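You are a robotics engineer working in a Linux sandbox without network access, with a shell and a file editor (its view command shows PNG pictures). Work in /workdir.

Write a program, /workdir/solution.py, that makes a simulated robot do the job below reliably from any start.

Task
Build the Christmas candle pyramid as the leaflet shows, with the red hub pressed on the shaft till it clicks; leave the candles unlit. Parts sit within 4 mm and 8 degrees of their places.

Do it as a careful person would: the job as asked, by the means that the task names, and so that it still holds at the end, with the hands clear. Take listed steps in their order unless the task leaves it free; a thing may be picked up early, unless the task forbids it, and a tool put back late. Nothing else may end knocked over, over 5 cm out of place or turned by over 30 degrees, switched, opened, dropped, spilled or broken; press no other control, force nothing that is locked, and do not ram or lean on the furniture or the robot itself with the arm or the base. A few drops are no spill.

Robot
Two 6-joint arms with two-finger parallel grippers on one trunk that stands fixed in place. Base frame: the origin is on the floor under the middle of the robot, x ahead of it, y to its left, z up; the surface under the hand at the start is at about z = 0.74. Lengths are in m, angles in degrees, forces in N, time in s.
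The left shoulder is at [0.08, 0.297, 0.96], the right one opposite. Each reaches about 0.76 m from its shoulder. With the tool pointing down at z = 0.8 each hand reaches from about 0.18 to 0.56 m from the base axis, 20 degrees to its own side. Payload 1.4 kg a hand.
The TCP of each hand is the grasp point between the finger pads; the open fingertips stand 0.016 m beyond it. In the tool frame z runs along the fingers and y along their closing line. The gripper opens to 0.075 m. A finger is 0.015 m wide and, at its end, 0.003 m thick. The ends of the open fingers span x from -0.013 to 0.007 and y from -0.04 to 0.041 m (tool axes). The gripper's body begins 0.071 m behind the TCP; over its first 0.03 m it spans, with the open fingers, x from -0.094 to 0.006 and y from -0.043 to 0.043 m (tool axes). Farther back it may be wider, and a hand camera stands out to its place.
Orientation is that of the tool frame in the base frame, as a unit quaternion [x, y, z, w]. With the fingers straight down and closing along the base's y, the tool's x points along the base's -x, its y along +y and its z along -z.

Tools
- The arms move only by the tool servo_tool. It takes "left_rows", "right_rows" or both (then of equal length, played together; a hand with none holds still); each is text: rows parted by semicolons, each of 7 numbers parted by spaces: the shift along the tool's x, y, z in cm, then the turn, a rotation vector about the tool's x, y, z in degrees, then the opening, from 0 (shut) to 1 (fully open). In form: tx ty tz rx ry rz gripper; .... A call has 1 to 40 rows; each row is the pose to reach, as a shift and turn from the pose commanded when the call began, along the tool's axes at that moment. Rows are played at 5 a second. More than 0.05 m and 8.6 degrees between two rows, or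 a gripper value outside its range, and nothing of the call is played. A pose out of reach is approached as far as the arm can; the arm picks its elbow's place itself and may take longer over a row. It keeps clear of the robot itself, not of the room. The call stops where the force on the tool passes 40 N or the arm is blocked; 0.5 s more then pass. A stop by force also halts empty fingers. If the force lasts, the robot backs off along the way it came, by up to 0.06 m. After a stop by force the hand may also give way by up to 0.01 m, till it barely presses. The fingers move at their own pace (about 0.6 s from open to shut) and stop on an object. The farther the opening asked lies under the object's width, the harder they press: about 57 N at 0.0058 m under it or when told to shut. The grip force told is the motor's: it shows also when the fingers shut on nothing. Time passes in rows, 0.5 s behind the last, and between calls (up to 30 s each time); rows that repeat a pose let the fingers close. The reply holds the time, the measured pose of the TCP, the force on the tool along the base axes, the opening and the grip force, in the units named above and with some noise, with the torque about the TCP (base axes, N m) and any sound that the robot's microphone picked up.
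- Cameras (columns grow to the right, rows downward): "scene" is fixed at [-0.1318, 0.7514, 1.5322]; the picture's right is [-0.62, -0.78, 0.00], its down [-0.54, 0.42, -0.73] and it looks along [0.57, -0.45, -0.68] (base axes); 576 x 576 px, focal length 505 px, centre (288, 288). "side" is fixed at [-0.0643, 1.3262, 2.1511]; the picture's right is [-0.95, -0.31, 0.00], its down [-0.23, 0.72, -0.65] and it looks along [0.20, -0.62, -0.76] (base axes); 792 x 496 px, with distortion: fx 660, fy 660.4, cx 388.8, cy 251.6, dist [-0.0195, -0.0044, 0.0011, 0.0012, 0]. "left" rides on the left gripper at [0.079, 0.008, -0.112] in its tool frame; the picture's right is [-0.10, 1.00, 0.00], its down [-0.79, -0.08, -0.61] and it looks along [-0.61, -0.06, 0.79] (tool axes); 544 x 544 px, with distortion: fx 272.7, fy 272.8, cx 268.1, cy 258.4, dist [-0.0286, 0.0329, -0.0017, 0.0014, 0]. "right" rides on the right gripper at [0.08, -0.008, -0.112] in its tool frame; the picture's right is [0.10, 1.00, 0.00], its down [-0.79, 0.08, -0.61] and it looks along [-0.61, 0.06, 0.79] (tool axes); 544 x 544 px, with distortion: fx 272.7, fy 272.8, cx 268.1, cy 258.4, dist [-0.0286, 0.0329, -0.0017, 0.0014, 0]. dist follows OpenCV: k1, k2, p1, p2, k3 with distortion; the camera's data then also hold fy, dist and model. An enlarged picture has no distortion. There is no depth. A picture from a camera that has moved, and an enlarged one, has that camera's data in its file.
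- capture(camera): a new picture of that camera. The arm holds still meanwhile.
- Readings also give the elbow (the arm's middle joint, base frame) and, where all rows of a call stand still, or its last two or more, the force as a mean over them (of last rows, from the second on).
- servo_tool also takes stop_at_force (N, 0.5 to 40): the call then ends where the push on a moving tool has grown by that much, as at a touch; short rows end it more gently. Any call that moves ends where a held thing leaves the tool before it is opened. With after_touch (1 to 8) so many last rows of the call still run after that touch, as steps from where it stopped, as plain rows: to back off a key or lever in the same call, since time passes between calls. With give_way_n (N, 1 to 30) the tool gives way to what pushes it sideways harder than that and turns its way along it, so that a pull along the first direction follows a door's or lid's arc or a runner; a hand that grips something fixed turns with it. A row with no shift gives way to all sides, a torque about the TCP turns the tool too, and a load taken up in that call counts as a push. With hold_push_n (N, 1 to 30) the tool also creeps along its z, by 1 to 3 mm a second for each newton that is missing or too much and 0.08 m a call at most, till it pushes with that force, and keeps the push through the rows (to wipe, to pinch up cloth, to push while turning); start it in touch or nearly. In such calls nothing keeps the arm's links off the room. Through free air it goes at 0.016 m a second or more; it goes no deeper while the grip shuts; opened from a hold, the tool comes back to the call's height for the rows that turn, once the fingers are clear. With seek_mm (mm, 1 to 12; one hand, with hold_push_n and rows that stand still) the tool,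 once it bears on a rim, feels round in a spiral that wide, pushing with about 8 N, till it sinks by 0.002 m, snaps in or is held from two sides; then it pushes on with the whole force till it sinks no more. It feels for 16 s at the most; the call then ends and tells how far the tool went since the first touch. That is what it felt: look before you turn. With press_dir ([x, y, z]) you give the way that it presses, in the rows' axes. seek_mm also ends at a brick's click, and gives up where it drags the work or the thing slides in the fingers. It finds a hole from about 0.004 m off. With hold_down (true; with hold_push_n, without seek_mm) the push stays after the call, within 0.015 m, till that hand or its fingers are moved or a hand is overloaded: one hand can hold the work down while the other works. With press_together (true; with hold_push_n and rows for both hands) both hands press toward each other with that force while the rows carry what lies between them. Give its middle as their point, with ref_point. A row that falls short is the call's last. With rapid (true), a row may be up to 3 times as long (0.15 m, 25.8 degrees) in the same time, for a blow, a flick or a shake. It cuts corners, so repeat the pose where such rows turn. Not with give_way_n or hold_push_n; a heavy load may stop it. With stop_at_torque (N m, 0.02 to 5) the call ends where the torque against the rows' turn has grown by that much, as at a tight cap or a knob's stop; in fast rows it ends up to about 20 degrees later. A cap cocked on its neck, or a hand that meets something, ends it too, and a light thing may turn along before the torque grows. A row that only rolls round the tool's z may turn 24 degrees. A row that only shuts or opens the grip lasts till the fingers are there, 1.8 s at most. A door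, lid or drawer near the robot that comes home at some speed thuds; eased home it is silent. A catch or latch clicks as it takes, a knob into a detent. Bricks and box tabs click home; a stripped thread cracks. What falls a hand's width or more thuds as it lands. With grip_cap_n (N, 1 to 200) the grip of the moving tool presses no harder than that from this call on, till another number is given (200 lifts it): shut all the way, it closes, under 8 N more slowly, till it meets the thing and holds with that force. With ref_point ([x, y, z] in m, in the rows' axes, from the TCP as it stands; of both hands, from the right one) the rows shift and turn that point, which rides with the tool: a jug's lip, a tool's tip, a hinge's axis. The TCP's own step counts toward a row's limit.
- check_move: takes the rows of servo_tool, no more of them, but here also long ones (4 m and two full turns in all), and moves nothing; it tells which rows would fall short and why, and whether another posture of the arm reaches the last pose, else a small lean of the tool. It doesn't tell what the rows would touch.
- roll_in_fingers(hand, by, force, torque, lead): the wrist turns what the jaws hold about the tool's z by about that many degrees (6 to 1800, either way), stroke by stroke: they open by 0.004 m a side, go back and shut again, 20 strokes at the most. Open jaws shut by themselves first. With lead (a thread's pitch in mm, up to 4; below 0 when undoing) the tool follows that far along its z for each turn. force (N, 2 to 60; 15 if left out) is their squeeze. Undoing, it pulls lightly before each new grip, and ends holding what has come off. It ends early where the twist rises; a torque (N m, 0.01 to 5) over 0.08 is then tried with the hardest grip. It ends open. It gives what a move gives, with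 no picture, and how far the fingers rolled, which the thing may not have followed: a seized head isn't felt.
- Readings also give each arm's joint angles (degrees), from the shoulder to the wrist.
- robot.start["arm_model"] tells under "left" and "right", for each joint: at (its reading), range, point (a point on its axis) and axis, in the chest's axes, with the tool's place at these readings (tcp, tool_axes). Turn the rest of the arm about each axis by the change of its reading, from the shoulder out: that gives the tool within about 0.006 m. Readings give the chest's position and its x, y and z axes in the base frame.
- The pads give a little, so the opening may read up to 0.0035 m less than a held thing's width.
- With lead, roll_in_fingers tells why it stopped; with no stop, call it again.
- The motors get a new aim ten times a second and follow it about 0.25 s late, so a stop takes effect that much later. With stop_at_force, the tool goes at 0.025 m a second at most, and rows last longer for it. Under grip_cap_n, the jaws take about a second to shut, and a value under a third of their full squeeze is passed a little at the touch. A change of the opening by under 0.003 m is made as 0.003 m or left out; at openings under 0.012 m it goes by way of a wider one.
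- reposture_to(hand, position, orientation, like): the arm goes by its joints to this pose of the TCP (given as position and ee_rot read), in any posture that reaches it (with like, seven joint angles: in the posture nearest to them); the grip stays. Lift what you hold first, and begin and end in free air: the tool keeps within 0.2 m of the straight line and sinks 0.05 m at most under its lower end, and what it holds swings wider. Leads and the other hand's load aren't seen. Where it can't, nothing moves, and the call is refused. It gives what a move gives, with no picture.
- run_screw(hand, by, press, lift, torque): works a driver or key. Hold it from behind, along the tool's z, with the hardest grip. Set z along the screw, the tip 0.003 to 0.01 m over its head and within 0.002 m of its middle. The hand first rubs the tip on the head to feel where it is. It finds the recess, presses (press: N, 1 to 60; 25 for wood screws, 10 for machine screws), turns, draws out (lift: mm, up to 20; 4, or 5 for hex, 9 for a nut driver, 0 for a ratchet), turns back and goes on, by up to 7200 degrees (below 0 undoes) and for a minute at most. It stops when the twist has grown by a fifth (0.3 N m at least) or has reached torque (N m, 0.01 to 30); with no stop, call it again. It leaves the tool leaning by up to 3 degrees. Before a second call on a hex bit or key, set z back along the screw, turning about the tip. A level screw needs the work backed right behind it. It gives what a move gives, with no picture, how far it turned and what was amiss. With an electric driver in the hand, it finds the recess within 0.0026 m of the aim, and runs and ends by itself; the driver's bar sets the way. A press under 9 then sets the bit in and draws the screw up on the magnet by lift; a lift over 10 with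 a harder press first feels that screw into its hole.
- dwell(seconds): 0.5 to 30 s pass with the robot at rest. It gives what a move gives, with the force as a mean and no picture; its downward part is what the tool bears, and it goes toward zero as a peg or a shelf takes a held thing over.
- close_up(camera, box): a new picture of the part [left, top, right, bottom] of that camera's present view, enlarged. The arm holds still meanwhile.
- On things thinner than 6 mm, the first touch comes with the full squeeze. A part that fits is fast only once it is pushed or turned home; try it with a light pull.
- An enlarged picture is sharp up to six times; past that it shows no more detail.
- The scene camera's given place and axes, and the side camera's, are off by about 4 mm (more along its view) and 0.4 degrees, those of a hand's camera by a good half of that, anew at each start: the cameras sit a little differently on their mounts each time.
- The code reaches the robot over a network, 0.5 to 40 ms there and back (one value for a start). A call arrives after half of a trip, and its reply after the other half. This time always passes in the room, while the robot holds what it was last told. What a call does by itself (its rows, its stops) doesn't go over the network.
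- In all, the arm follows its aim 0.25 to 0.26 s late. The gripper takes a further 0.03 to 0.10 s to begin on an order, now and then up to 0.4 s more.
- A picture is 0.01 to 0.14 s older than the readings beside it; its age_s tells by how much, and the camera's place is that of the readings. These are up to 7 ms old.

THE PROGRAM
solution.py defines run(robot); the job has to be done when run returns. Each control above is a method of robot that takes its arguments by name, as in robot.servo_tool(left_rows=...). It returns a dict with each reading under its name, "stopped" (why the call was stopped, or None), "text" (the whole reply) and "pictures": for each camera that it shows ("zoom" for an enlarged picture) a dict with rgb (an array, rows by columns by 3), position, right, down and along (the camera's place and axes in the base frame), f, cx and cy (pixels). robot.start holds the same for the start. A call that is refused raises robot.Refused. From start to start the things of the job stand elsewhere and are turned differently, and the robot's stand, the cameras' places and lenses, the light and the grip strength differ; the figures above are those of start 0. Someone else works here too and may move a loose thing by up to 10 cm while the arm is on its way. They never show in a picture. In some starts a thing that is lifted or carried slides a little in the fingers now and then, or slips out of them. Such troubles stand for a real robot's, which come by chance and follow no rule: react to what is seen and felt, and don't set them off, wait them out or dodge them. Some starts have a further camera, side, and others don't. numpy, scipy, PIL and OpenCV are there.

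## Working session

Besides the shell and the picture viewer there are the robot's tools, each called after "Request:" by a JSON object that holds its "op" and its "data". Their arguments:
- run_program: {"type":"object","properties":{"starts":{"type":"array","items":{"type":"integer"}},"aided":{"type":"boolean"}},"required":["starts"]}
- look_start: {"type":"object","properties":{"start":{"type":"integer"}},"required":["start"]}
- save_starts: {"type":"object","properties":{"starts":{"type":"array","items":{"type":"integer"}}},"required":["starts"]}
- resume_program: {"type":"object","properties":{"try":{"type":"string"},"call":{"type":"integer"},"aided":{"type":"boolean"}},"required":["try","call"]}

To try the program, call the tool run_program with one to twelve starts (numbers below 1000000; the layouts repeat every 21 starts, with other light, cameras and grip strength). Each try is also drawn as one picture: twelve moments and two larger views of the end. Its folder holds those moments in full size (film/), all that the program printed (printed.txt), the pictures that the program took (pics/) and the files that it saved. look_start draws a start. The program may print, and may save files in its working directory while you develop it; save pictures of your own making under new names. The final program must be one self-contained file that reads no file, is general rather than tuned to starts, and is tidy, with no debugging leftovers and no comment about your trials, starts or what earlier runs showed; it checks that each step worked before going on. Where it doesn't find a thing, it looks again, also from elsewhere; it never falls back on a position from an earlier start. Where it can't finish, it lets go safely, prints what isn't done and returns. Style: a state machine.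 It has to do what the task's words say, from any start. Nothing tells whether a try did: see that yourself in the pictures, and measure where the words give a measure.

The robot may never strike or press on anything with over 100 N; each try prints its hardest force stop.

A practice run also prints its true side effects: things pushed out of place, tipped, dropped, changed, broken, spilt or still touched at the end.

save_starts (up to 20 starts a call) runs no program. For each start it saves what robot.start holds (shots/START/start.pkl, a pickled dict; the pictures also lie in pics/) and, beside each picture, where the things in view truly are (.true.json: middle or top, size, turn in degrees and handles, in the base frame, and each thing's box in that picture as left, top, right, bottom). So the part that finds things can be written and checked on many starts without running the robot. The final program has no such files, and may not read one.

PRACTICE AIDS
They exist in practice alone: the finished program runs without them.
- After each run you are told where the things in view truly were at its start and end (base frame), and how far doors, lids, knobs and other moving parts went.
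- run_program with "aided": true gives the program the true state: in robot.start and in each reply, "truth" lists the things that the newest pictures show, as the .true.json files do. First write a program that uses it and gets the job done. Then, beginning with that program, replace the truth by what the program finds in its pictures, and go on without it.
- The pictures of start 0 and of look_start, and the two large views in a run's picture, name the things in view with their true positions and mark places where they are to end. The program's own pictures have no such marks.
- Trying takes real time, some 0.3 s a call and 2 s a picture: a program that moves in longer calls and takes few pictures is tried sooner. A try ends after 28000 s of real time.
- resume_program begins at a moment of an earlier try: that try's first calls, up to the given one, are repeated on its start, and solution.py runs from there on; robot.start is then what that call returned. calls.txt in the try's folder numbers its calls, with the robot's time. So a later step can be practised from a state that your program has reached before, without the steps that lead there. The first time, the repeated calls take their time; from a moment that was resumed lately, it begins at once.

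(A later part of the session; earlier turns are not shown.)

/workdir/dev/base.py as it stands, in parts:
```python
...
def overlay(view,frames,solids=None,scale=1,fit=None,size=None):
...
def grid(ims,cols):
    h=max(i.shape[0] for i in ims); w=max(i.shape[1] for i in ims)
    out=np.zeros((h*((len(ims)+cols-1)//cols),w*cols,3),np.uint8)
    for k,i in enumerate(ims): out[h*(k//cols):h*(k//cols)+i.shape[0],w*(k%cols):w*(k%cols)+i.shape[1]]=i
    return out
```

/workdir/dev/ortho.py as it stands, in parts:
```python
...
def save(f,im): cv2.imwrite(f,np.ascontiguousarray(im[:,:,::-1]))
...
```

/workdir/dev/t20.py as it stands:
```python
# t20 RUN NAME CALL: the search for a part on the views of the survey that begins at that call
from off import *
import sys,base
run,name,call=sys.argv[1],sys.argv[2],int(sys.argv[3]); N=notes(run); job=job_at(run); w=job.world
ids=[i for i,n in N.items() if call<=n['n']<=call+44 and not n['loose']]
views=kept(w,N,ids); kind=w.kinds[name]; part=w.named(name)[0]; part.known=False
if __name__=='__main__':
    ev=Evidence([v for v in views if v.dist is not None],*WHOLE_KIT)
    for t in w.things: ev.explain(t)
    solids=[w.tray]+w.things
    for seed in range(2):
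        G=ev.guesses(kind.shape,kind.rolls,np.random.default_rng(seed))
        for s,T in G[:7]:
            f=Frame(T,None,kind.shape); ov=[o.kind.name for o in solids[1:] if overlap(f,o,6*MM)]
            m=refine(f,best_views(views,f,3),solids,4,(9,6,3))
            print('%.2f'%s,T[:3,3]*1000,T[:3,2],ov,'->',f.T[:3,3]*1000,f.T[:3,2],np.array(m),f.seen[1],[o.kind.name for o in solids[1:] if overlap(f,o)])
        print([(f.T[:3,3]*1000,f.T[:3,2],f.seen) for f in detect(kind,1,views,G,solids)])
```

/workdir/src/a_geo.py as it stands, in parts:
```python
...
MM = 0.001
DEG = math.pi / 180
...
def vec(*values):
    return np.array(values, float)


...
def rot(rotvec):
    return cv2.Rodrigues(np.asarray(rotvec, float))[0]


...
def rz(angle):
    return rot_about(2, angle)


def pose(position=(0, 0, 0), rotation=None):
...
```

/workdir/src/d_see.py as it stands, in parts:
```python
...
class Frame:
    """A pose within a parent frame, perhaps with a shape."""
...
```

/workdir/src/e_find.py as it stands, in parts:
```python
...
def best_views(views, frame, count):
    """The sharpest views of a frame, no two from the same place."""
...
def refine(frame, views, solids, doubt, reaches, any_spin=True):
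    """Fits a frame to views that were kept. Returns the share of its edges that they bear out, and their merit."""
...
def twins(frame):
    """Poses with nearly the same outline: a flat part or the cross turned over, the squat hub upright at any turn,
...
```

```bash
cd /workdir/dev; export OMP_NUM_THREADS=1 OPENBLAS_NUM_THREADS=1; cat > t28.py <<'EOF'
from t20 import *
solids=[w.tray]+w.things
f=Frame(pose(vec(-78.92,128.63,25.32)*MM,rot(vec(.18,-.02,0))@rz(107*DEG)),None,kind.shape); V=best_views(views,f,5)
print(refine(f,V,solids,2,(5,4,3)),np.median(kind.shape.skin,axis=0))
a,b=twins(f); ims=[overlay(v,[g],size=500) for g in (a,b) for v in V[:3]]; save('/workdir/tmp/a.png',grid(ims,3))
EOF
python3 t28.py 042_start172 cross 405; cat ../tmp/o1 ../tmp/o2 | cut -c1-150
```

```text
(np.float64(0.8476917484551072), np.float64(8.88598649529407)) [0.   0.   0.01]
```

View /workdir/tmp/a.png

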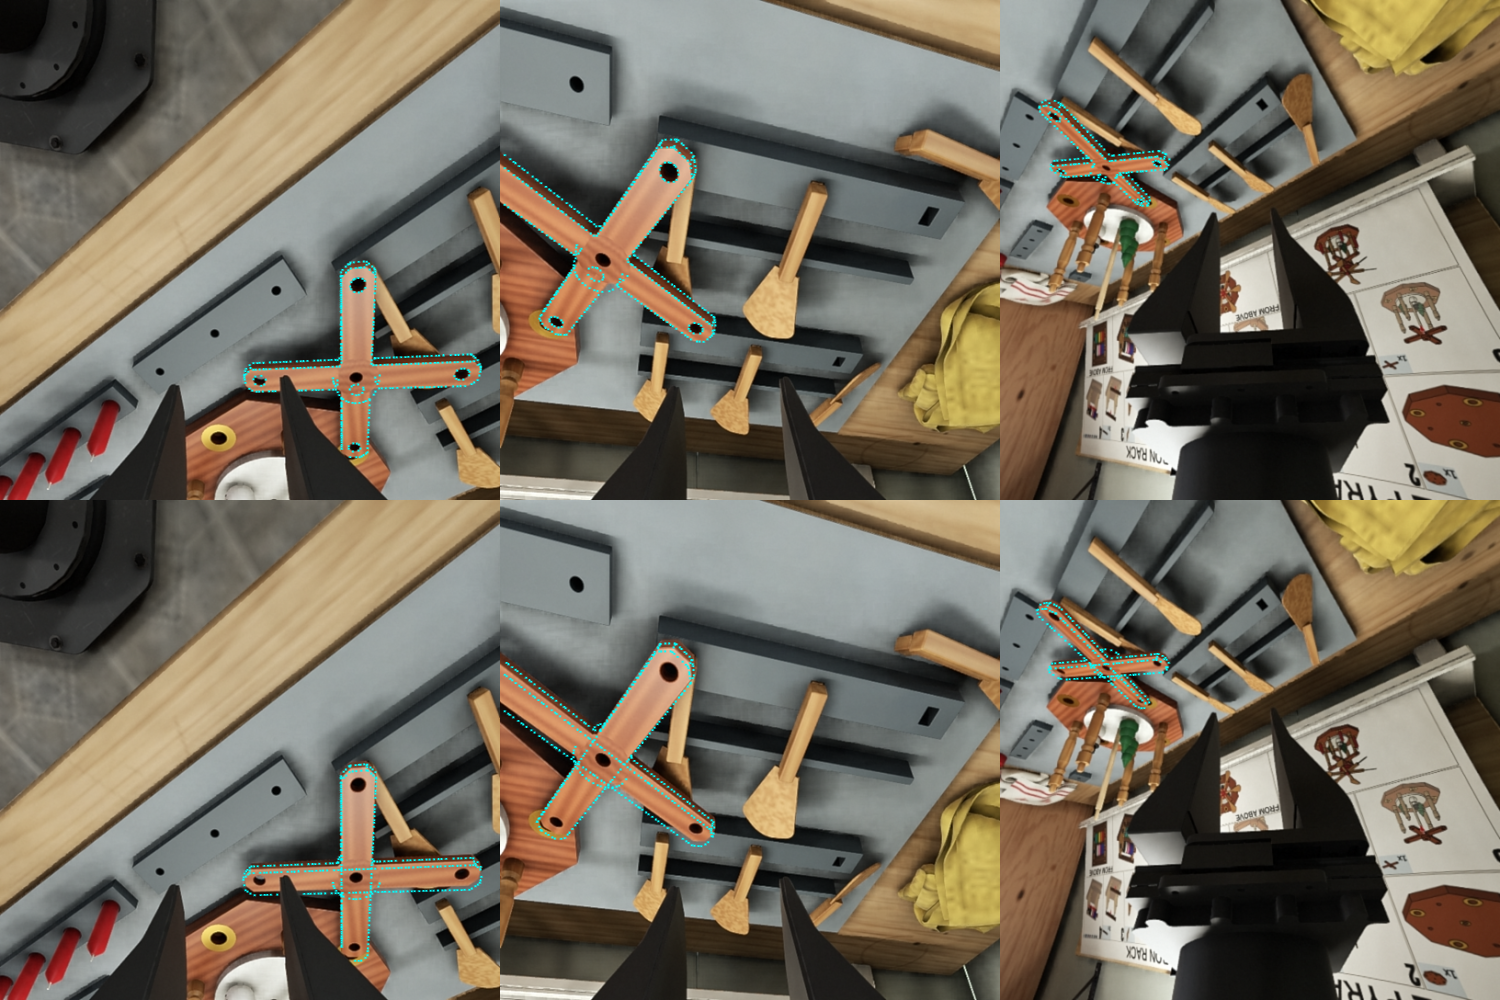

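```bash
cd /workdir; ls runs | tail -5; cat tmp/all.out; echo; cat tmp/o1 tmp/o2; ps aux | grep python | head; wc -l src/*
```

```text
043_start205
043_start208
044_start192
044_start199
045_start192
0 kit 502 212 seated 20 over 3 steer 6 calls 491 pics 644 136s None 
1 kit 460 11 seated 20 over 5 steer 5 calls 496 pics 652 193s None 
2 kit 516 59 seated 20 over 0 steer 10 calls 492 pics 644 113s None 
3 kit 586 214 seated 20 over 1 steer 9 calls 492 pics 642 107s None 
4 kit 566 61 seated 20 over 3 steer 8 calls 507 pics 656 128s None 
5 kit 508 48 seated 20 over 0 steer 9 calls 484 pics 638 86s None 
6 kit 583 161 seated 20 over 4 steer 6 calls 497 pics 650 94s None 
7 kit 522 155 seated 20 over 2 steer 5 calls 475 pics 628 89s None 
8 kit 556 6 seated 20 over 5 steer 6 calls 504 pics 662 102s None 
9 kit 526 58 seated 20 over 3 steer 6 calls 488 pics 644 117s None 
10 kit 506 71 seated 20 over 3 steer 8 calls 503 pics 654 134s None 
11 kit 512 159 seated 20 over 1 steer 4 calls 453 pics 612 84s None 
12 kit 513 166 seated 20 over 2 steer 6 calls 480 pics 634 102s None 
13 kit 566 126 seated 20 over 4 steer 5 calls 483 pics 642 134s None 
14 kit 579 158 seated 20 over 3 steer 8 calls 502 pics 654 108s None 
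15 kit 528 115 seated 20 over 4 steer 4 calls 480 pics 640 93s None 
16 kit 571 5 seated 20 over 8 steer 5 calls 522 pics 674 148s None 
17 kit 468 67 seated 20 over 2 steer 7 calls 482 pics 638 137s None 
18 kit 558 52 seated 20 over 6 steer 11 calls 551 pics 698 146s None 
19 kit 587 55 seated 20 over 5 steer 10 calls 542 pics 688 175s None 
20 kit 571 155 seated 20 over 1 steer 8 calls 482 pics 636 78s None 

0 kit 502 212 seated 20 over 3 steer 6 calls 491 pics 644 136s None 
2 kit 516 59 seated 20 over 0 steer 10 calls 492 pics 644 113s None 
4 kit 566 61 seated 20 over 3 steer 8 calls 507 pics 656 128s None 
6 kit 583 161 seated 20 over 4 steer 6 calls 497 pics 650 94s None 
8 kit 556 6 seated 20 over 5 steer 6 calls 504 pics 662 102s None 
10 kit 506 71 seated 20 over 3 steer 8 calls 503 pics 654 134s None 
12 kit 513 166 seated 20 over 2 steer 6 calls 480 pics 634 102s None 
14 kit 579 158 seated 20 over 3 steer 8 calls 502 pics 654 108s None 
16 kit 571 5 seated 20 over 8 steer 5 calls 522 pics 674 148s None 
18 kit 558 52 seated 20 over 6 steer 11 calls 551 pics 698 146s None 
20 kit 571 155 seated 20 over 1 steer 8 calls 482 pics 636 78s None 
1 kit 460 11 seated 20 over 5 steer 5 calls 496 pics 652 193s None 
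3 kit 586 214 seated 20 over 1 steer 9 calls 492 pics 642 107s None 
5 kit 508 48 seated 20 over 0 steer 9 calls 484 pics 638 86s None 
7 kit 522 155 seated 20 over 2 steer 5 calls 475 pics 628 89s None 
9 kit 526 58 seated 20 over 3 steer 6 calls 488 pics 644 117s None 
11 kit 512 159 seated 20 over 1 steer 4 calls 453 pics 612 84s None 
13 kit 566 126 seated 20 over 4 steer 5 calls 483 pics 642 134s None 
15 kit 528 115 seated 20 over 4 steer 4 calls 480 pics 640 93s None 
17 kit 468 67 seated 20 over 2 steer 7 calls 482 pics 638 137s None 
19 kit 587 55 seated 20 over 5 steer 10 calls 542 pics 688 175s None 
agent     9177  0.0  0.0   4320  2636 ?        S    00:02   0:00 grep python
   178 src/a_geo.py
   217 src/b_shape.py
   118 src/c_parts.py
   318 src/d_see.py
   279 src/e_find.py
   267 src/f_arm.py
   156 src/g_plan.py
   428 src/h_world.py
   293 src/i_grips.py
   412 src/j_hands.py
   345 src/k_job.py
  3011 total
```

```bash
cd /workdir; grep -h "travel" tmp/dry*.txt | head -5; grep -h "travel" tmp/dry*.txt | wc -l; cat src/h_world.py
```

```text
   travel right room 0.14 clear [17.   16.41]
   travel left room 0.72 clear [17. 17.]
   travel left room 0.94 clear [17. 17.]
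   travel right room 0.52 clear [16.41 17.  ]
   travel right room 0.14 clear [17.   16.41]
2113


# ---------------------------------------------------------------------------------------------
# The parts: how each may be held, and what is known of where it is.
# ---------------------------------------------------------------------------------------------

SPIN = 10 * DEG
STEM_HEIGHT = 18.3 * MM
EMPTY, THIN = 0.3 * MM, 5 * MM
SIGHT = ry(-16 * DEG) @ EZ
FINGERS = vec((0, -10, 10), (0, 10, 10), (-15, 0, -25)) * MM
TILTS = np.concatenate([np.arange(-165, 0, 15), np.arange(0, 60, 6), np.arange(60, 181, 15)]) * DEG
HOLDERS = {'turntable': [(45, -319, 1)], 'cross': [(45, -192, 0)],
           'pillar': [(-88, -138 - 46 * k, 2) for k in range(4)], 'candle': [(-162, -55 - 48 * k, 0) for k in range(4)],
           'paddle': [(x, y, 7.5) for x in (-140, -4) for y in (170, 245, 320)]}
WHOLE_KIT = vec(-0.33, -0.41), vec(0.14, 0.48)
STATIONS = {'left': [((-0.05, 0.03), (0, 0), 0), ((-0.19, 0.12), (0, 0.2), -0.6), ((-0.18, 0.32), (0, -0.1), 0.6),
                     ((0.02, 0.28), (0.2, 0), 0), ((-0.08, 0.2), (0.5, 0), 0), ((-0.2, 0.25), (0, 0.5), -1.2),
                     ((-0.19, -0.05), (0, -0.2), 0)],
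            'right': [((-0.19, -0.3), (0, 0), 0), ((-0.17, -0.1), (0, 0), 0.6), ((0, -0.12), (0.3, 0), 0),
                      ((0, -0.3), (0.2, 0), -0.6), ((-0.14, -0.22), (0.4, 0.3), 0)]}


class Kind:
    """count: how many the kit has. rolls: the turns about x at which it may rest.
    period: the turn about z that leaves it as good as before. A hold is a spot, its width, how far it lies beyond
    the TCP, a turn of the closing line about x, and how much less it is liked than the best. In mm and degrees."""

    def __init__(self, name, shape, count, rolls, period, holds):
        self.name, self.shape, self.count, self.holds = name, shape, count, holds
        self.rolls, self.period = vec(*rolls) * DEG, period * DEG
        self.tries = 80 if name in ('snowman', 'paddle') else 12 * count + 12
        self.round = self.period < 1.5 * SPIN
        self.spins = pose(rotation=rz(np.arange(1 if shape.flat else 36) * SPIN))
        self.likes = self.spins[::round(self.period / SPIN)]

    def by_blade(self, width):
        return self.shape.flat & (np.greater(width, 18 * MM) | np.less(width, THIN))

    def goes_in(self, width):
        """A paddle that is held by its blade can't be pushed in, and the cross, held by an arm, would jam."""
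        return ~self.by_blade(width) & ((self.name != 'cross') | np.greater(width, 23.5 * MM))

    def squared(self, G, width):
        """What becomes of grasps once the pads have turned a paddle's stem square to them."""
        askew = wrap(np.arctan2(G[..., 2, 1], G[..., 1, 1]), math.pi / 2) * (self.shape.flat & ~self.by_blade(width))
        return turned(G, rx(-askew), EZ * STEM_HEIGHT)

    def prepare(self, arm):
        """Lists the poses of the hand, in the part's frame, in which only the pads meet the part."""
        grasps = list(rim_grasps() if self.name == 'base' else arm_grasps() if self.name == 'cross' else ())
        for (spot, width, depth, roll, cost), tilt in itertools.product(self.holds, TILTS):
            for flip in (0, math.pi) if self.shape.flat else (0,):
                axes = rx(roll * DEG) @ tool_axes(0, tilt, flip)
                G = self.spins @ pose(vec(*spot) * MM - axes @ vec(1.5 if depth > 10 else 0.2 * depth - 4.3, 0, depth) * MM, axes)
                points = apply(inv(G[:9:2]), self.shape.skin)
                if min(hand_distance(arm, points, (width + extra) * MM).min() for extra in (4, 12)) > 0.5 * MM:
                    glare = 2 * self.shape.mirrors(apply(G[0], arm.camera.local[:3, 3]))
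                    grasps.append((G, np.full(len(G), width * MM), np.full(len(G), (cost + glare) * MM)))
        self.grasps, self.widths, self.costs = (np.concatenate(column) for column in zip(*grasps))
        self.square = np.abs(self.grasps[:, 1, 1] * self.grasps[:, 2, 1]) * self.shape.flat < 0.01


def rim_grasps():
    """The base is held by its rim, a corner of one finger dipped into a candle's hole, the hand tilted clear of the cross."""
    for side, lean, tilt in itertools.product((1, -1), (18, 26, 34), (0, 9, 12)):
        axes = rx(-side * tilt * DEG) @ tool_axes(0, lean * DEG)
        G = pose(rotation=rz(np.arange(4) * math.pi / 2)) @ pose((vec(-1.8, side * 85, 13.8) - axes @ vec(6, -side * 13.4, 14.5)) * MM, axes)
        yield G, np.full(4, 8 * MM), np.full(4, (abs(lean - 26) / 12 + tilt ** 2 / 60 + 3 * (lean < 2 * tilt)) * MM)


def arm_grasps():
    """The cross is picked up by one of its arms when it lies upside down."""
    for radius, heading in itertools.product((40, 58), (0, math.pi)):
        axes = rx(math.pi) @ tool_axes(heading, np.arange(-24, 57, 10) * DEG)
        G = pose(rotation=rz(np.arange(0.5, 4)[:, None] * math.pi / 2)) @ pose((vec(radius, 0, 4.5) - axes @ vec(-2.7, 0, 8)) * MM, axes)
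        yield G.reshape(-1, 4, 4), np.full(36, 21.4 * MM), np.full(36, 4 * MM)


def make_kinds():
    def along(*holds):
        return [((0, 0, z), width, depth, 0, cost) for z, width, depth, cost in holds]

    stem = [((x, 0, STEM_HEIGHT / MM), 10.3 + 2.2 * abs(askew), depth, roll + 15 * askew, cost + 1.5 * abs(askew))
            for x, depth, cost in ((22, 7, 0), (36, 7, 1), (8, 11, 3), (20, 11, 1), (33, 11, 2), (46, 11, 2.5))
            for roll in (0, 90) for askew in (0, 1, -1)]
    edges = [((97, 0, STEM_HEIGHT / MM), 43.4, 11, 30.5 + askew, 6 + abs(askew) / 10) for askew in (0, 10, -10)]
    faces = [(rx(30.5 * DEG) @ (94, y, 0) + EZ * STEM_HEIGHT / MM, 2.5, 7, 120.5, 5) for y in (14, -14)]
    return {kind.name: kind for kind in (
        Kind('base', base_shape(), 1, [0], 90, []),
        Kind('candle', candle_shape(), 4, [0, 12, 90], 10, along((56, 14, 6, 0), (38, 14, 8, 0.5), (22, 14, 6, 1), (30, 14, 10.5, 3))),
        Kind('pillar', pillar_shape(), 4, [0, 12, 90], 10, along((119, 16, 5, 0), (68, 15, 6, 0), (17, 16, 5, 1), (68, 15, 10.5, 3.5))),
        Kind('tree', tree_shape(), 2, [0, 103], 10, along((34, 24, 9, 0.5), (20, 30, 7, 0), (47, 18, 10, 2.5))),
        Kind('hub', hub_shape(), 1, [0, 0, 90, 140], 60, along((31, 16, 6, 0), (32, 16, 9, 0.5), (11, 57.8, 7, 3))),
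        Kind('cross', cross_shape(), 1, [0, 12, 170], 90, along((18, 27.4, 9, 0), (20, 27.4, 9, 0.5), (21, 27.4, 10, 1))),
        Kind('turntable', turntable_shape(), 1, [0, 0, 12, 109], 10,
             along((140, 8, 3, 0), (100, 8, 3, 0), (65, 8, 3, 0), (170, 5, 6, 3))),
        Kind('snowman', snowman_shape(), 1, [0, 94], 360, along((44, 22, 7, 0), (19, 28, 7, 1))),
        Kind('paddle', paddle_shape(), 6, np.arange(5, 360, 15), 360, stem + edges + faces))}


class Thing(Frame):
    """A part. Its covariance is in its parent's axes. For the snowman, facing gathers what tells its spin.
    The hub is fast once it has clicked. Misses are the grasps that have failed to take it,
    dead ends those from which it couldn't be passed on."""

    def __init__(self, kind):
        super().__init__(pose(), None, kind.shape)
        self.kind, self.seat, self.known, self.fast, self.failures = kind, None, False, False, 0
        self.covariance, self.facing, self.misses, self.dead_ends = spread(1.5, 1.5), np.zeros(len(SPINS)), [], []

    def attach(self, parent, covariance):
        super().attach(parent)
        self.covariance = covariance

    def unseat(self):
        self.attach(None, spread(1.5, 1.5))
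        self.seat = None

    def promise(self, *others):
        """For each of the kind's grasps a factor, low for those that are like one of the misses or the others."""
        fingers = apply(self.kind.grasps, FINGERS)
        return np.prod([np.clip(norm(fingers - apply(G, FINGERS)).max(1) / (20 * MM), 0.3, 1) for G in (*self.misses, *others)], 0)

    def lose(self):
        self.unseat()
        self.known, self.facing = False, 0 * self.facing


class Seat:
    """A place of the leaflet, in the frame of the part that carries it, how far a part sinks into it,
    how much of that it may be short when it is let go, and how far above the mouth its way down begins."""

    def __init__(self, carrier, local, depth, slack=1.5, rise=15):
        self.carrier, self.local, self.depth, self.slack, self.rise = carrier, local, depth * MM, slack * MM, rise * MM

    @property
    def T(self):
        return self.carrier.T @ self.local

    def goal(self, thing):
        """The thing's pose in the seat that needs the least turn from its present one."""
        yaw, period = yaw_of(inv(self.T) @ thing.T), thing.kind.period
        return self.T @ pose(rotation=rz(yaw if thing.kind.round else round(yaw / period) * period))

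    def hidden(self, eyes):
        """From which of some places, in the seat's frame, its carrier hides its mouth."""
        return self.carrier.shape.hides(apply(self.local, EZ * (self.depth + 4 * MM)), apply(self.local, eyes), MM)

    def miss(self, thing):
        return gap(thing.T, self.goal(thing))

    def takes(self, thing, leeway=1.0):
        """Whether the thing sits in the seat, well within what the leaflet allows."""
        miss = self.miss(thing) / leeway
        return norm(miss[:2]) < 3 * MM and abs(miss[2]) < self.slack + 1.2 * MM and norm(miss[3:]) < 6.5 * DEG


class World:
    def __init__(self, robot):
        self.kinds = make_kinds()
        self.tray = Frame(pose(), None, tray_shape())
        news = {}
        self.arms = [Arm(robot, side, news) for side in ('left', 'right')]
        self.parts = [Thing(kind) for kind in self.kinds.values() for _ in range(kind.count)]
        self.unseen = Frame(pose(), None, Shape(grain=12).box(-120, 130, -390, 0, 180, 185).done())
        self.rng = np.random.default_rng(0)
        for kind in self.kinds.values():
            kind.prepare(self.arms[0])

    @property
    def things(self):
        return [part for part in self.parts if part.known]

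    def named(self, name):
        return [part for part in self.parts if part.kind.name == name]

    def other(self, arm):
        return self.arms[arm is self.arms[0]]

    def holder(self, thing):
        return next((arm for arm in self.arms if arm.held is thing), None)

    def riders(self, carrier):
        return [thing for thing in self.things if carrier in thing.chain()]

    def hands(self):
        return [solid for arm in self.arms for solid in arm.solids()]

    def loads(self):
        return [arm.held for arm in self.arms if arm.held]

    def solids(self):
        return [self.tray] + self.things + self.hands()

    def space(self, arm, skip=(), alone=False):
        """Till the tall turntable has been found, the hands stay above it wherever it may be."""
        skip = list(skip) + self.riders(arm.hand) + (self.riders(self.other(arm).hand) if alone else [])
        return Space(arm, [self.tray] + [thing for thing in self.things if thing not in skip]
                     + [self.unseen] * (not self.things), None if alone else self.other(arm))

    # ----- looking

    def match(self, arms, views, loose, reaches):
        """Fits the hands by the tray, and the loose things (each with how far it may have moved) with them.
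        Nothing is changed till the fit is accepted."""
        free = {arm.hand: arm.doubt() for arm in arms} | {thing: thing.covariance + noise for thing, noise in loose.items()}
        before = [frame.local for frame in free]
        fit = Fit(views, [self.tray] + list(loose), self.solids(), free, reaches)
        fit.arms, fit.views, fit.poses = arms, views, [frame.local for frame in free]
        for frame, local in zip(free, before):
            frame.local = local
        return fit

    def accept(self, fit):
        for frame, local in zip(fit.free, fit.poses):
            frame.local = local
        for arm in fit.arms:
            arm.learn(fit.spread(arm.hand))
        for thing in fit.free[len(fit.arms):]:
            thing.covariance = fit.spread(thing)

    def look(self, arms, spot, radius, reaches):
        """A whole and an enlarged picture from each arm. Returns them and whether they showed where the hands are."""
        fit = self.match(arms, [arm.snap() for arm in arms] + [arm.snap(spot, radius) for arm in arms], {}, reaches)
        sure = fit.support()[0] > 0.42
        if sure:
            self.accept(fit)
        return fit.views, sure

    def locate(self, arm, least):
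        """Finds the tray, with at least so much support, in one picture without a close guess. Returns whether it did."""
        view, best = arm.snap(), (least, None)
        view.gain = None
        Fit([view], arm.fingers, arm.solids(), {arm.camera: spread(2.5, 0.2)}, (6, 3, 1.5))
        arm.stalk.local = pose(arm.camera.local[:3, 3])
        for camera in camera_guesses(view, [self.tray]):
            arm.hand.local = camera @ inv(arm.camera.local)
            share, count = Fit([view], [self.tray], self.solids(), {arm.hand: spread(15, 2)}, (12, 12, 8, 5, 2.5)).support()
            if count > 150 and share > best[0]:
                best = share, arm.hand.local
        found = best[1]
        if found is not None:
            arm.anchor = shifted(arm.anchor, (found - arm.true_pose(arm.state))[:3, 3] * (1, 1, 0))
            arm.doubt()
            arm.hand.local = found
            arm.learn(spread(3, 0.5))
            arm.gain = view.balance(self.tray)
            self.accept(self.match([arm], [view], {}, (5, 2.5, 1.5)))
        arm.moved_to(arm.reading)
        return found is not None

    def find_tray(self, arm):
        self.park(self.other(arm))
        for k, (x, y) in enumerate(itertools.product((-0.13, -0.19, -0.07), (0, -0.07, 0.07))):
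            self.travel(arm, self.vantage(arm, vec(x, y + (0.08 if arm.side == 'left' else -0.15), 0), 0.42, vec(0.3, 0, -1)))
            if self.locate(arm, 0.6 - 0.017 * k):
                return
        raise Blocked('the tray is not in sight')

    def tour(self, arm, stations, distance):
        """Views from above each station: a spot, the slant of the sight and the hand's spin."""
        views = []
        self.park(self.other(arm))
        self.other(arm).settle()
        for spot, slant, spin in stations:
            with contextlib.suppress(NoWay):
                self.travel(arm, self.vantage(arm, vec(*spot, 0), distance, vec(*slant, -1), spin))
                taken, sure = self.look([arm], vec(*spot, 0), distance / 2, (14, 7, 3.5, 1.5))
                views += [view.keep(self.hands() + self.loads()) for view in taken if sure]
        return views

    def confirm(self, thing, T, views, unseen, least=0.55):
        """Whether the views show the thing at about this pose, which it then takes. Where they hardly show
        that place at all, the answer is unseen."""
        frame = Frame(T, None, thing.shape)
        solids = [self.tray] + [other for other in self.things if other is not thing]
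        refine(frame, best_views(views, frame, 6), solids, 2, (6, 4, 3), not thing.known)
        share, count = frame.seen
        log('   confirm', thing.kind.name, '%.2f/%d' % frame.seen, gap(T, frame.T) / vec(MM, MM, MM, DEG, DEG, DEG))
        if count < 50:
            return unseen
        if share > least:
            self.adopt(thing, frame.T, thing.parent)
        return share > least

    def find_turn(self, rotor, hub, views):
        """The rotor spins at a touch. Finds its turn, and that of the hub on it, by all that rides on them."""
        riders, views = self.riders(rotor), best_views(views, rotor, 4)
        free = {part: spread(0.3, (0.1, 0.1, 5)) for part in (rotor, hub) if part in riders}
        start = [part.local for part in free]
        best = 0, start
        for k in range(36):
            for part, local in zip(free, start):
                part.local = local @ pose(rotation=rz(k * SPIN * (part is rotor)))
            fit = Fit(views, riders, [self.tray] + self.things, free, (9, 4, 2.5))
            share = np.mean([share for share, count in map(fit.support, riders) if count > 20] or [0]) + 0.05 * (k == 0)
            best = max(best, (share, [part.local for part in free]), key=operator.itemgetter(0))
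            if k == 0 and share > 0.75:
                break
        for part, local in zip(free, best[1]):
            part.local = local
        log('   rotor', '%.2f' % best[0], [round(yaw_of(inv(a) @ b) / DEG, 1) for a, b in zip(start, best[1])])

    def find(self, views, low, high):
        """Looks in a box for the parts that aren't known, first in the tray's holders."""
        hints = [(self.kinds[name], pose(vec(*spot) * MM)) for name in HOLDERS for spot in HOLDERS[name]]
        evidence = Evidence([view for view in views if view.dist is not None], low, high)
        for thing in self.things:
            evidence.explain(thing)
        for kind in self.kinds.values():
            missing = [part for part in self.named(kind.name) if not part.known]
            if missing:
                solids = [thing for thing in self.things if not any(part in thing.chain() for part in missing)]
                guesses = [(1, T) for hint, T in hints if hint is kind] + evidence.guesses(kind.shape, kind.rolls, self.rng)
                for part, frame in zip(missing, detect(kind, len(missing), views, guesses, [self.tray] + solids)):
                    self.adopt(part, frame.T)
                    evidence.explain(part)
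                    log('   found', kind.name, '%.2f' % frame.share, part.T[:3, 3] * 1000, 'tilt %.0f yaw %.0f' % (math.acos(min(1, part.T[2, 2])) / DEG, yaw_of(part.T) / DEG))

    def adopt(self, part, T, parent=None):
        """Of the poses that look alike, takes the one nearest to the last. The base lies flat on the tray."""
        likes = T @ pose(rotation=rz(np.arange(part.shape.symmetry) * 2 * math.pi / part.shape.symmetry))
        T = min(likes, key=lambda like: norm(gap(part.T, like)[3:]))
        part.known, part.parent, part.local = True, None, T
        part.attach(parent, spread(1.5, 1.5))
        if not part.kind.holds:
            part.local, part.covariance = pose(T[:3, 3] * (1, 1, 0), rz(yaw_of(T))), spread((1.5, 1.5, 0.1), (0.05, 0.05, 1))

    # ----- going places

    def travel(self, arm, q, opening=None):
        """Takes the arm, with what it holds, to a posture by a free way."""
        space, width = self.space(arm), max(arm.width, opening or 0)
        log('   travel', arm.side, 'room %.2f' % arm.angles(arm.pose_at(q))[1], 'clear', space.clearance([arm.q, q], width, arm.load()) * 1000)
        if arm.angles(arm.pose_at(q))[1] < -0.03 or space.clearance(q, width, arm.load()) < -6 * MM:
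            raise NoWay('no room at the end of the way')
        way = space.way(arm.q, q, width, arm.load())
        if way is None:
            raise NoWay('no free way')
        if opening is not None:
            arm.grip = opening / FULL_OPENING
        arm.droop = np.zeros(3)
        arm.follow([q for q in way for _ in range(2)][:-1], 30 * MM)

    def first_free(self, arm, q, margin, wish=None):
        space = self.space(arm)
        for some in np.array_split(q, 1 + len(q) // 12):
            for posture in some[space.clearance(some, arm.width, arm.load()) > margin]:
                if wish is None or wish(posture):
                    return posture
        raise NoWay('no free place for the hand')

    def park(self, arm):
        """Takes the arm out of the other's way."""
        side = np.sign(arm.root[1])
        q, room = arm.angles(arm.stand @ pose([(0.24, side * y, z) for z in (1.02, 1.06) for y in (0.38, 0.33, 0.28, 0.24, 0.2)],
                                              tool_axes(0, 8 * DEG)))
        q = q[room > 0]
        q = q[np.minimum(self.space(arm).clearance(q, arm.width, arm.load()), 15 * MM).argmax()]
        if np.abs(q - arm.q).max() > 10 * DEG:
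            self.travel(arm, q)

    def outlooks(self, arm, spot, distance):
        """Postures in which the hand's camera sees a spot above the fingers, their sights, spins and costs."""
        bearing = math.atan2(*(spot - arm.footing()[:3, 3])[1::-1])
        headings, leans, spins, stretch = (grid.ravel() for grid in np.meshgrid(
            bearing + np.arange(-60, 61, 20) * DEG, np.arange(-20, 71, 10) * DEG, np.arange(-90, 91, 30) * DEG, (1, 1.25, 1.6)))
        axes = tool_axes(headings, leans, spins)
        sight = axes @ SIGHT
        q, room = arm.angles(pose(spot - sight * distance * stretch[:, None] - axes @ arm.camera.local[:3, 3], axes))
        cost = stretch + 0.1 * np.abs(q[:, 4]) + 0.02 / np.maximum(room, 1e-3)
        return [column[room > 0.05] for column in (q, sight, spins, cost)]

    def vantage(self, arm, spot, distance, toward=-EZ, spin=0.0, wish=None):
        """A free posture from which the hand's camera sees a spot, looking about that way."""
        q, sight, spins, cost = self.outlooks(arm, spot, distance)
        order = np.argsort(cost + norm(sight - unit(toward)) + 0.2 * np.abs(spins - spin))
        return self.first_free(arm, q[order[:300]], 15 * MM, wish)

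    def clear_view(self, arm, points, skip, most):
        """A test of whether less than a share of some points is hidden from the camera in a posture."""
        other = self.other(arm)
        solids, balls = [solid for solid in self.things + other.solids() if solid not in skip], other.balls_at(other.q)

        def test(posture):
            eye = apply(arm.pose_at(posture), arm.camera.local[:3, 3])
            rays = eye + (points - eye) * np.linspace(0, 1, 20)[:, None, None]
            hidden = (norm(rays[..., None, :] - balls) < LINK_RADII).any((0, 2))
            for solid in solids:
                back = inv(solid.T)
                hidden |= solid.shape.hides(apply(back, eye), apply(back, points), 0.5 * MM)
            return hidden.mean() < most

        return test

    def go_to_see(self, thing, toward):
        """Brings the free hand that can best look that way at a thing there, and returns its arm."""
        spot, distance = thing.middle, max(0.2, 2.6 * thing.shape.radius)

        def cost(arm):
            _, sight, _, costs = self.outlooks(arm, spot, distance)
            return (costs + norm(sight - unit(toward))).min(initial=9)

        arm = min((arm for arm in self.arms if not arm.held), key=cost)
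        if not self.other(arm).held:
            self.park(self.other(arm))
        points = (spot + apply(thing.T, thing.shape.corners)) / 2
        try:
            q = self.vantage(arm, spot, distance, toward, wish=self.clear_view(arm, points, [thing], 0.25))
        except NoWay:
            q = self.vantage(arm, spot, distance, toward)
        self.travel(arm, q)
        return arm

    def watch(self, worker, points, skip, afresh=False):
        """Brings the other hand's camera to see some points across the worker's line of sight and, if afresh,
        across its own present one. Returns the arms that see."""
        arm, spot = self.other(worker), points.mean(0)
        q, sight, spins, cost = self.outlooks(arm, spot, 0.27)
        blind, stale = (sight @ unit(spot - eye.camera.T[:3, 3]) for eye in (worker, arm))
        cost = 0.6 * cost + 2 * blind ** 2 + 3 * afresh * stale ** 4 + np.abs(sight[:, 2] + 0.6) + 0.05 * np.abs(spins)
        q = q[np.argsort(cost)[:400]]
        for most in (0.25, 0.4, 0.7):
            with contextlib.suppress(NoWay):
                self.travel(arm, self.first_free(arm, q, 16 * MM, self.clear_view(arm, points, skip, most)))
                return [worker, arm]
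        return [worker]
```

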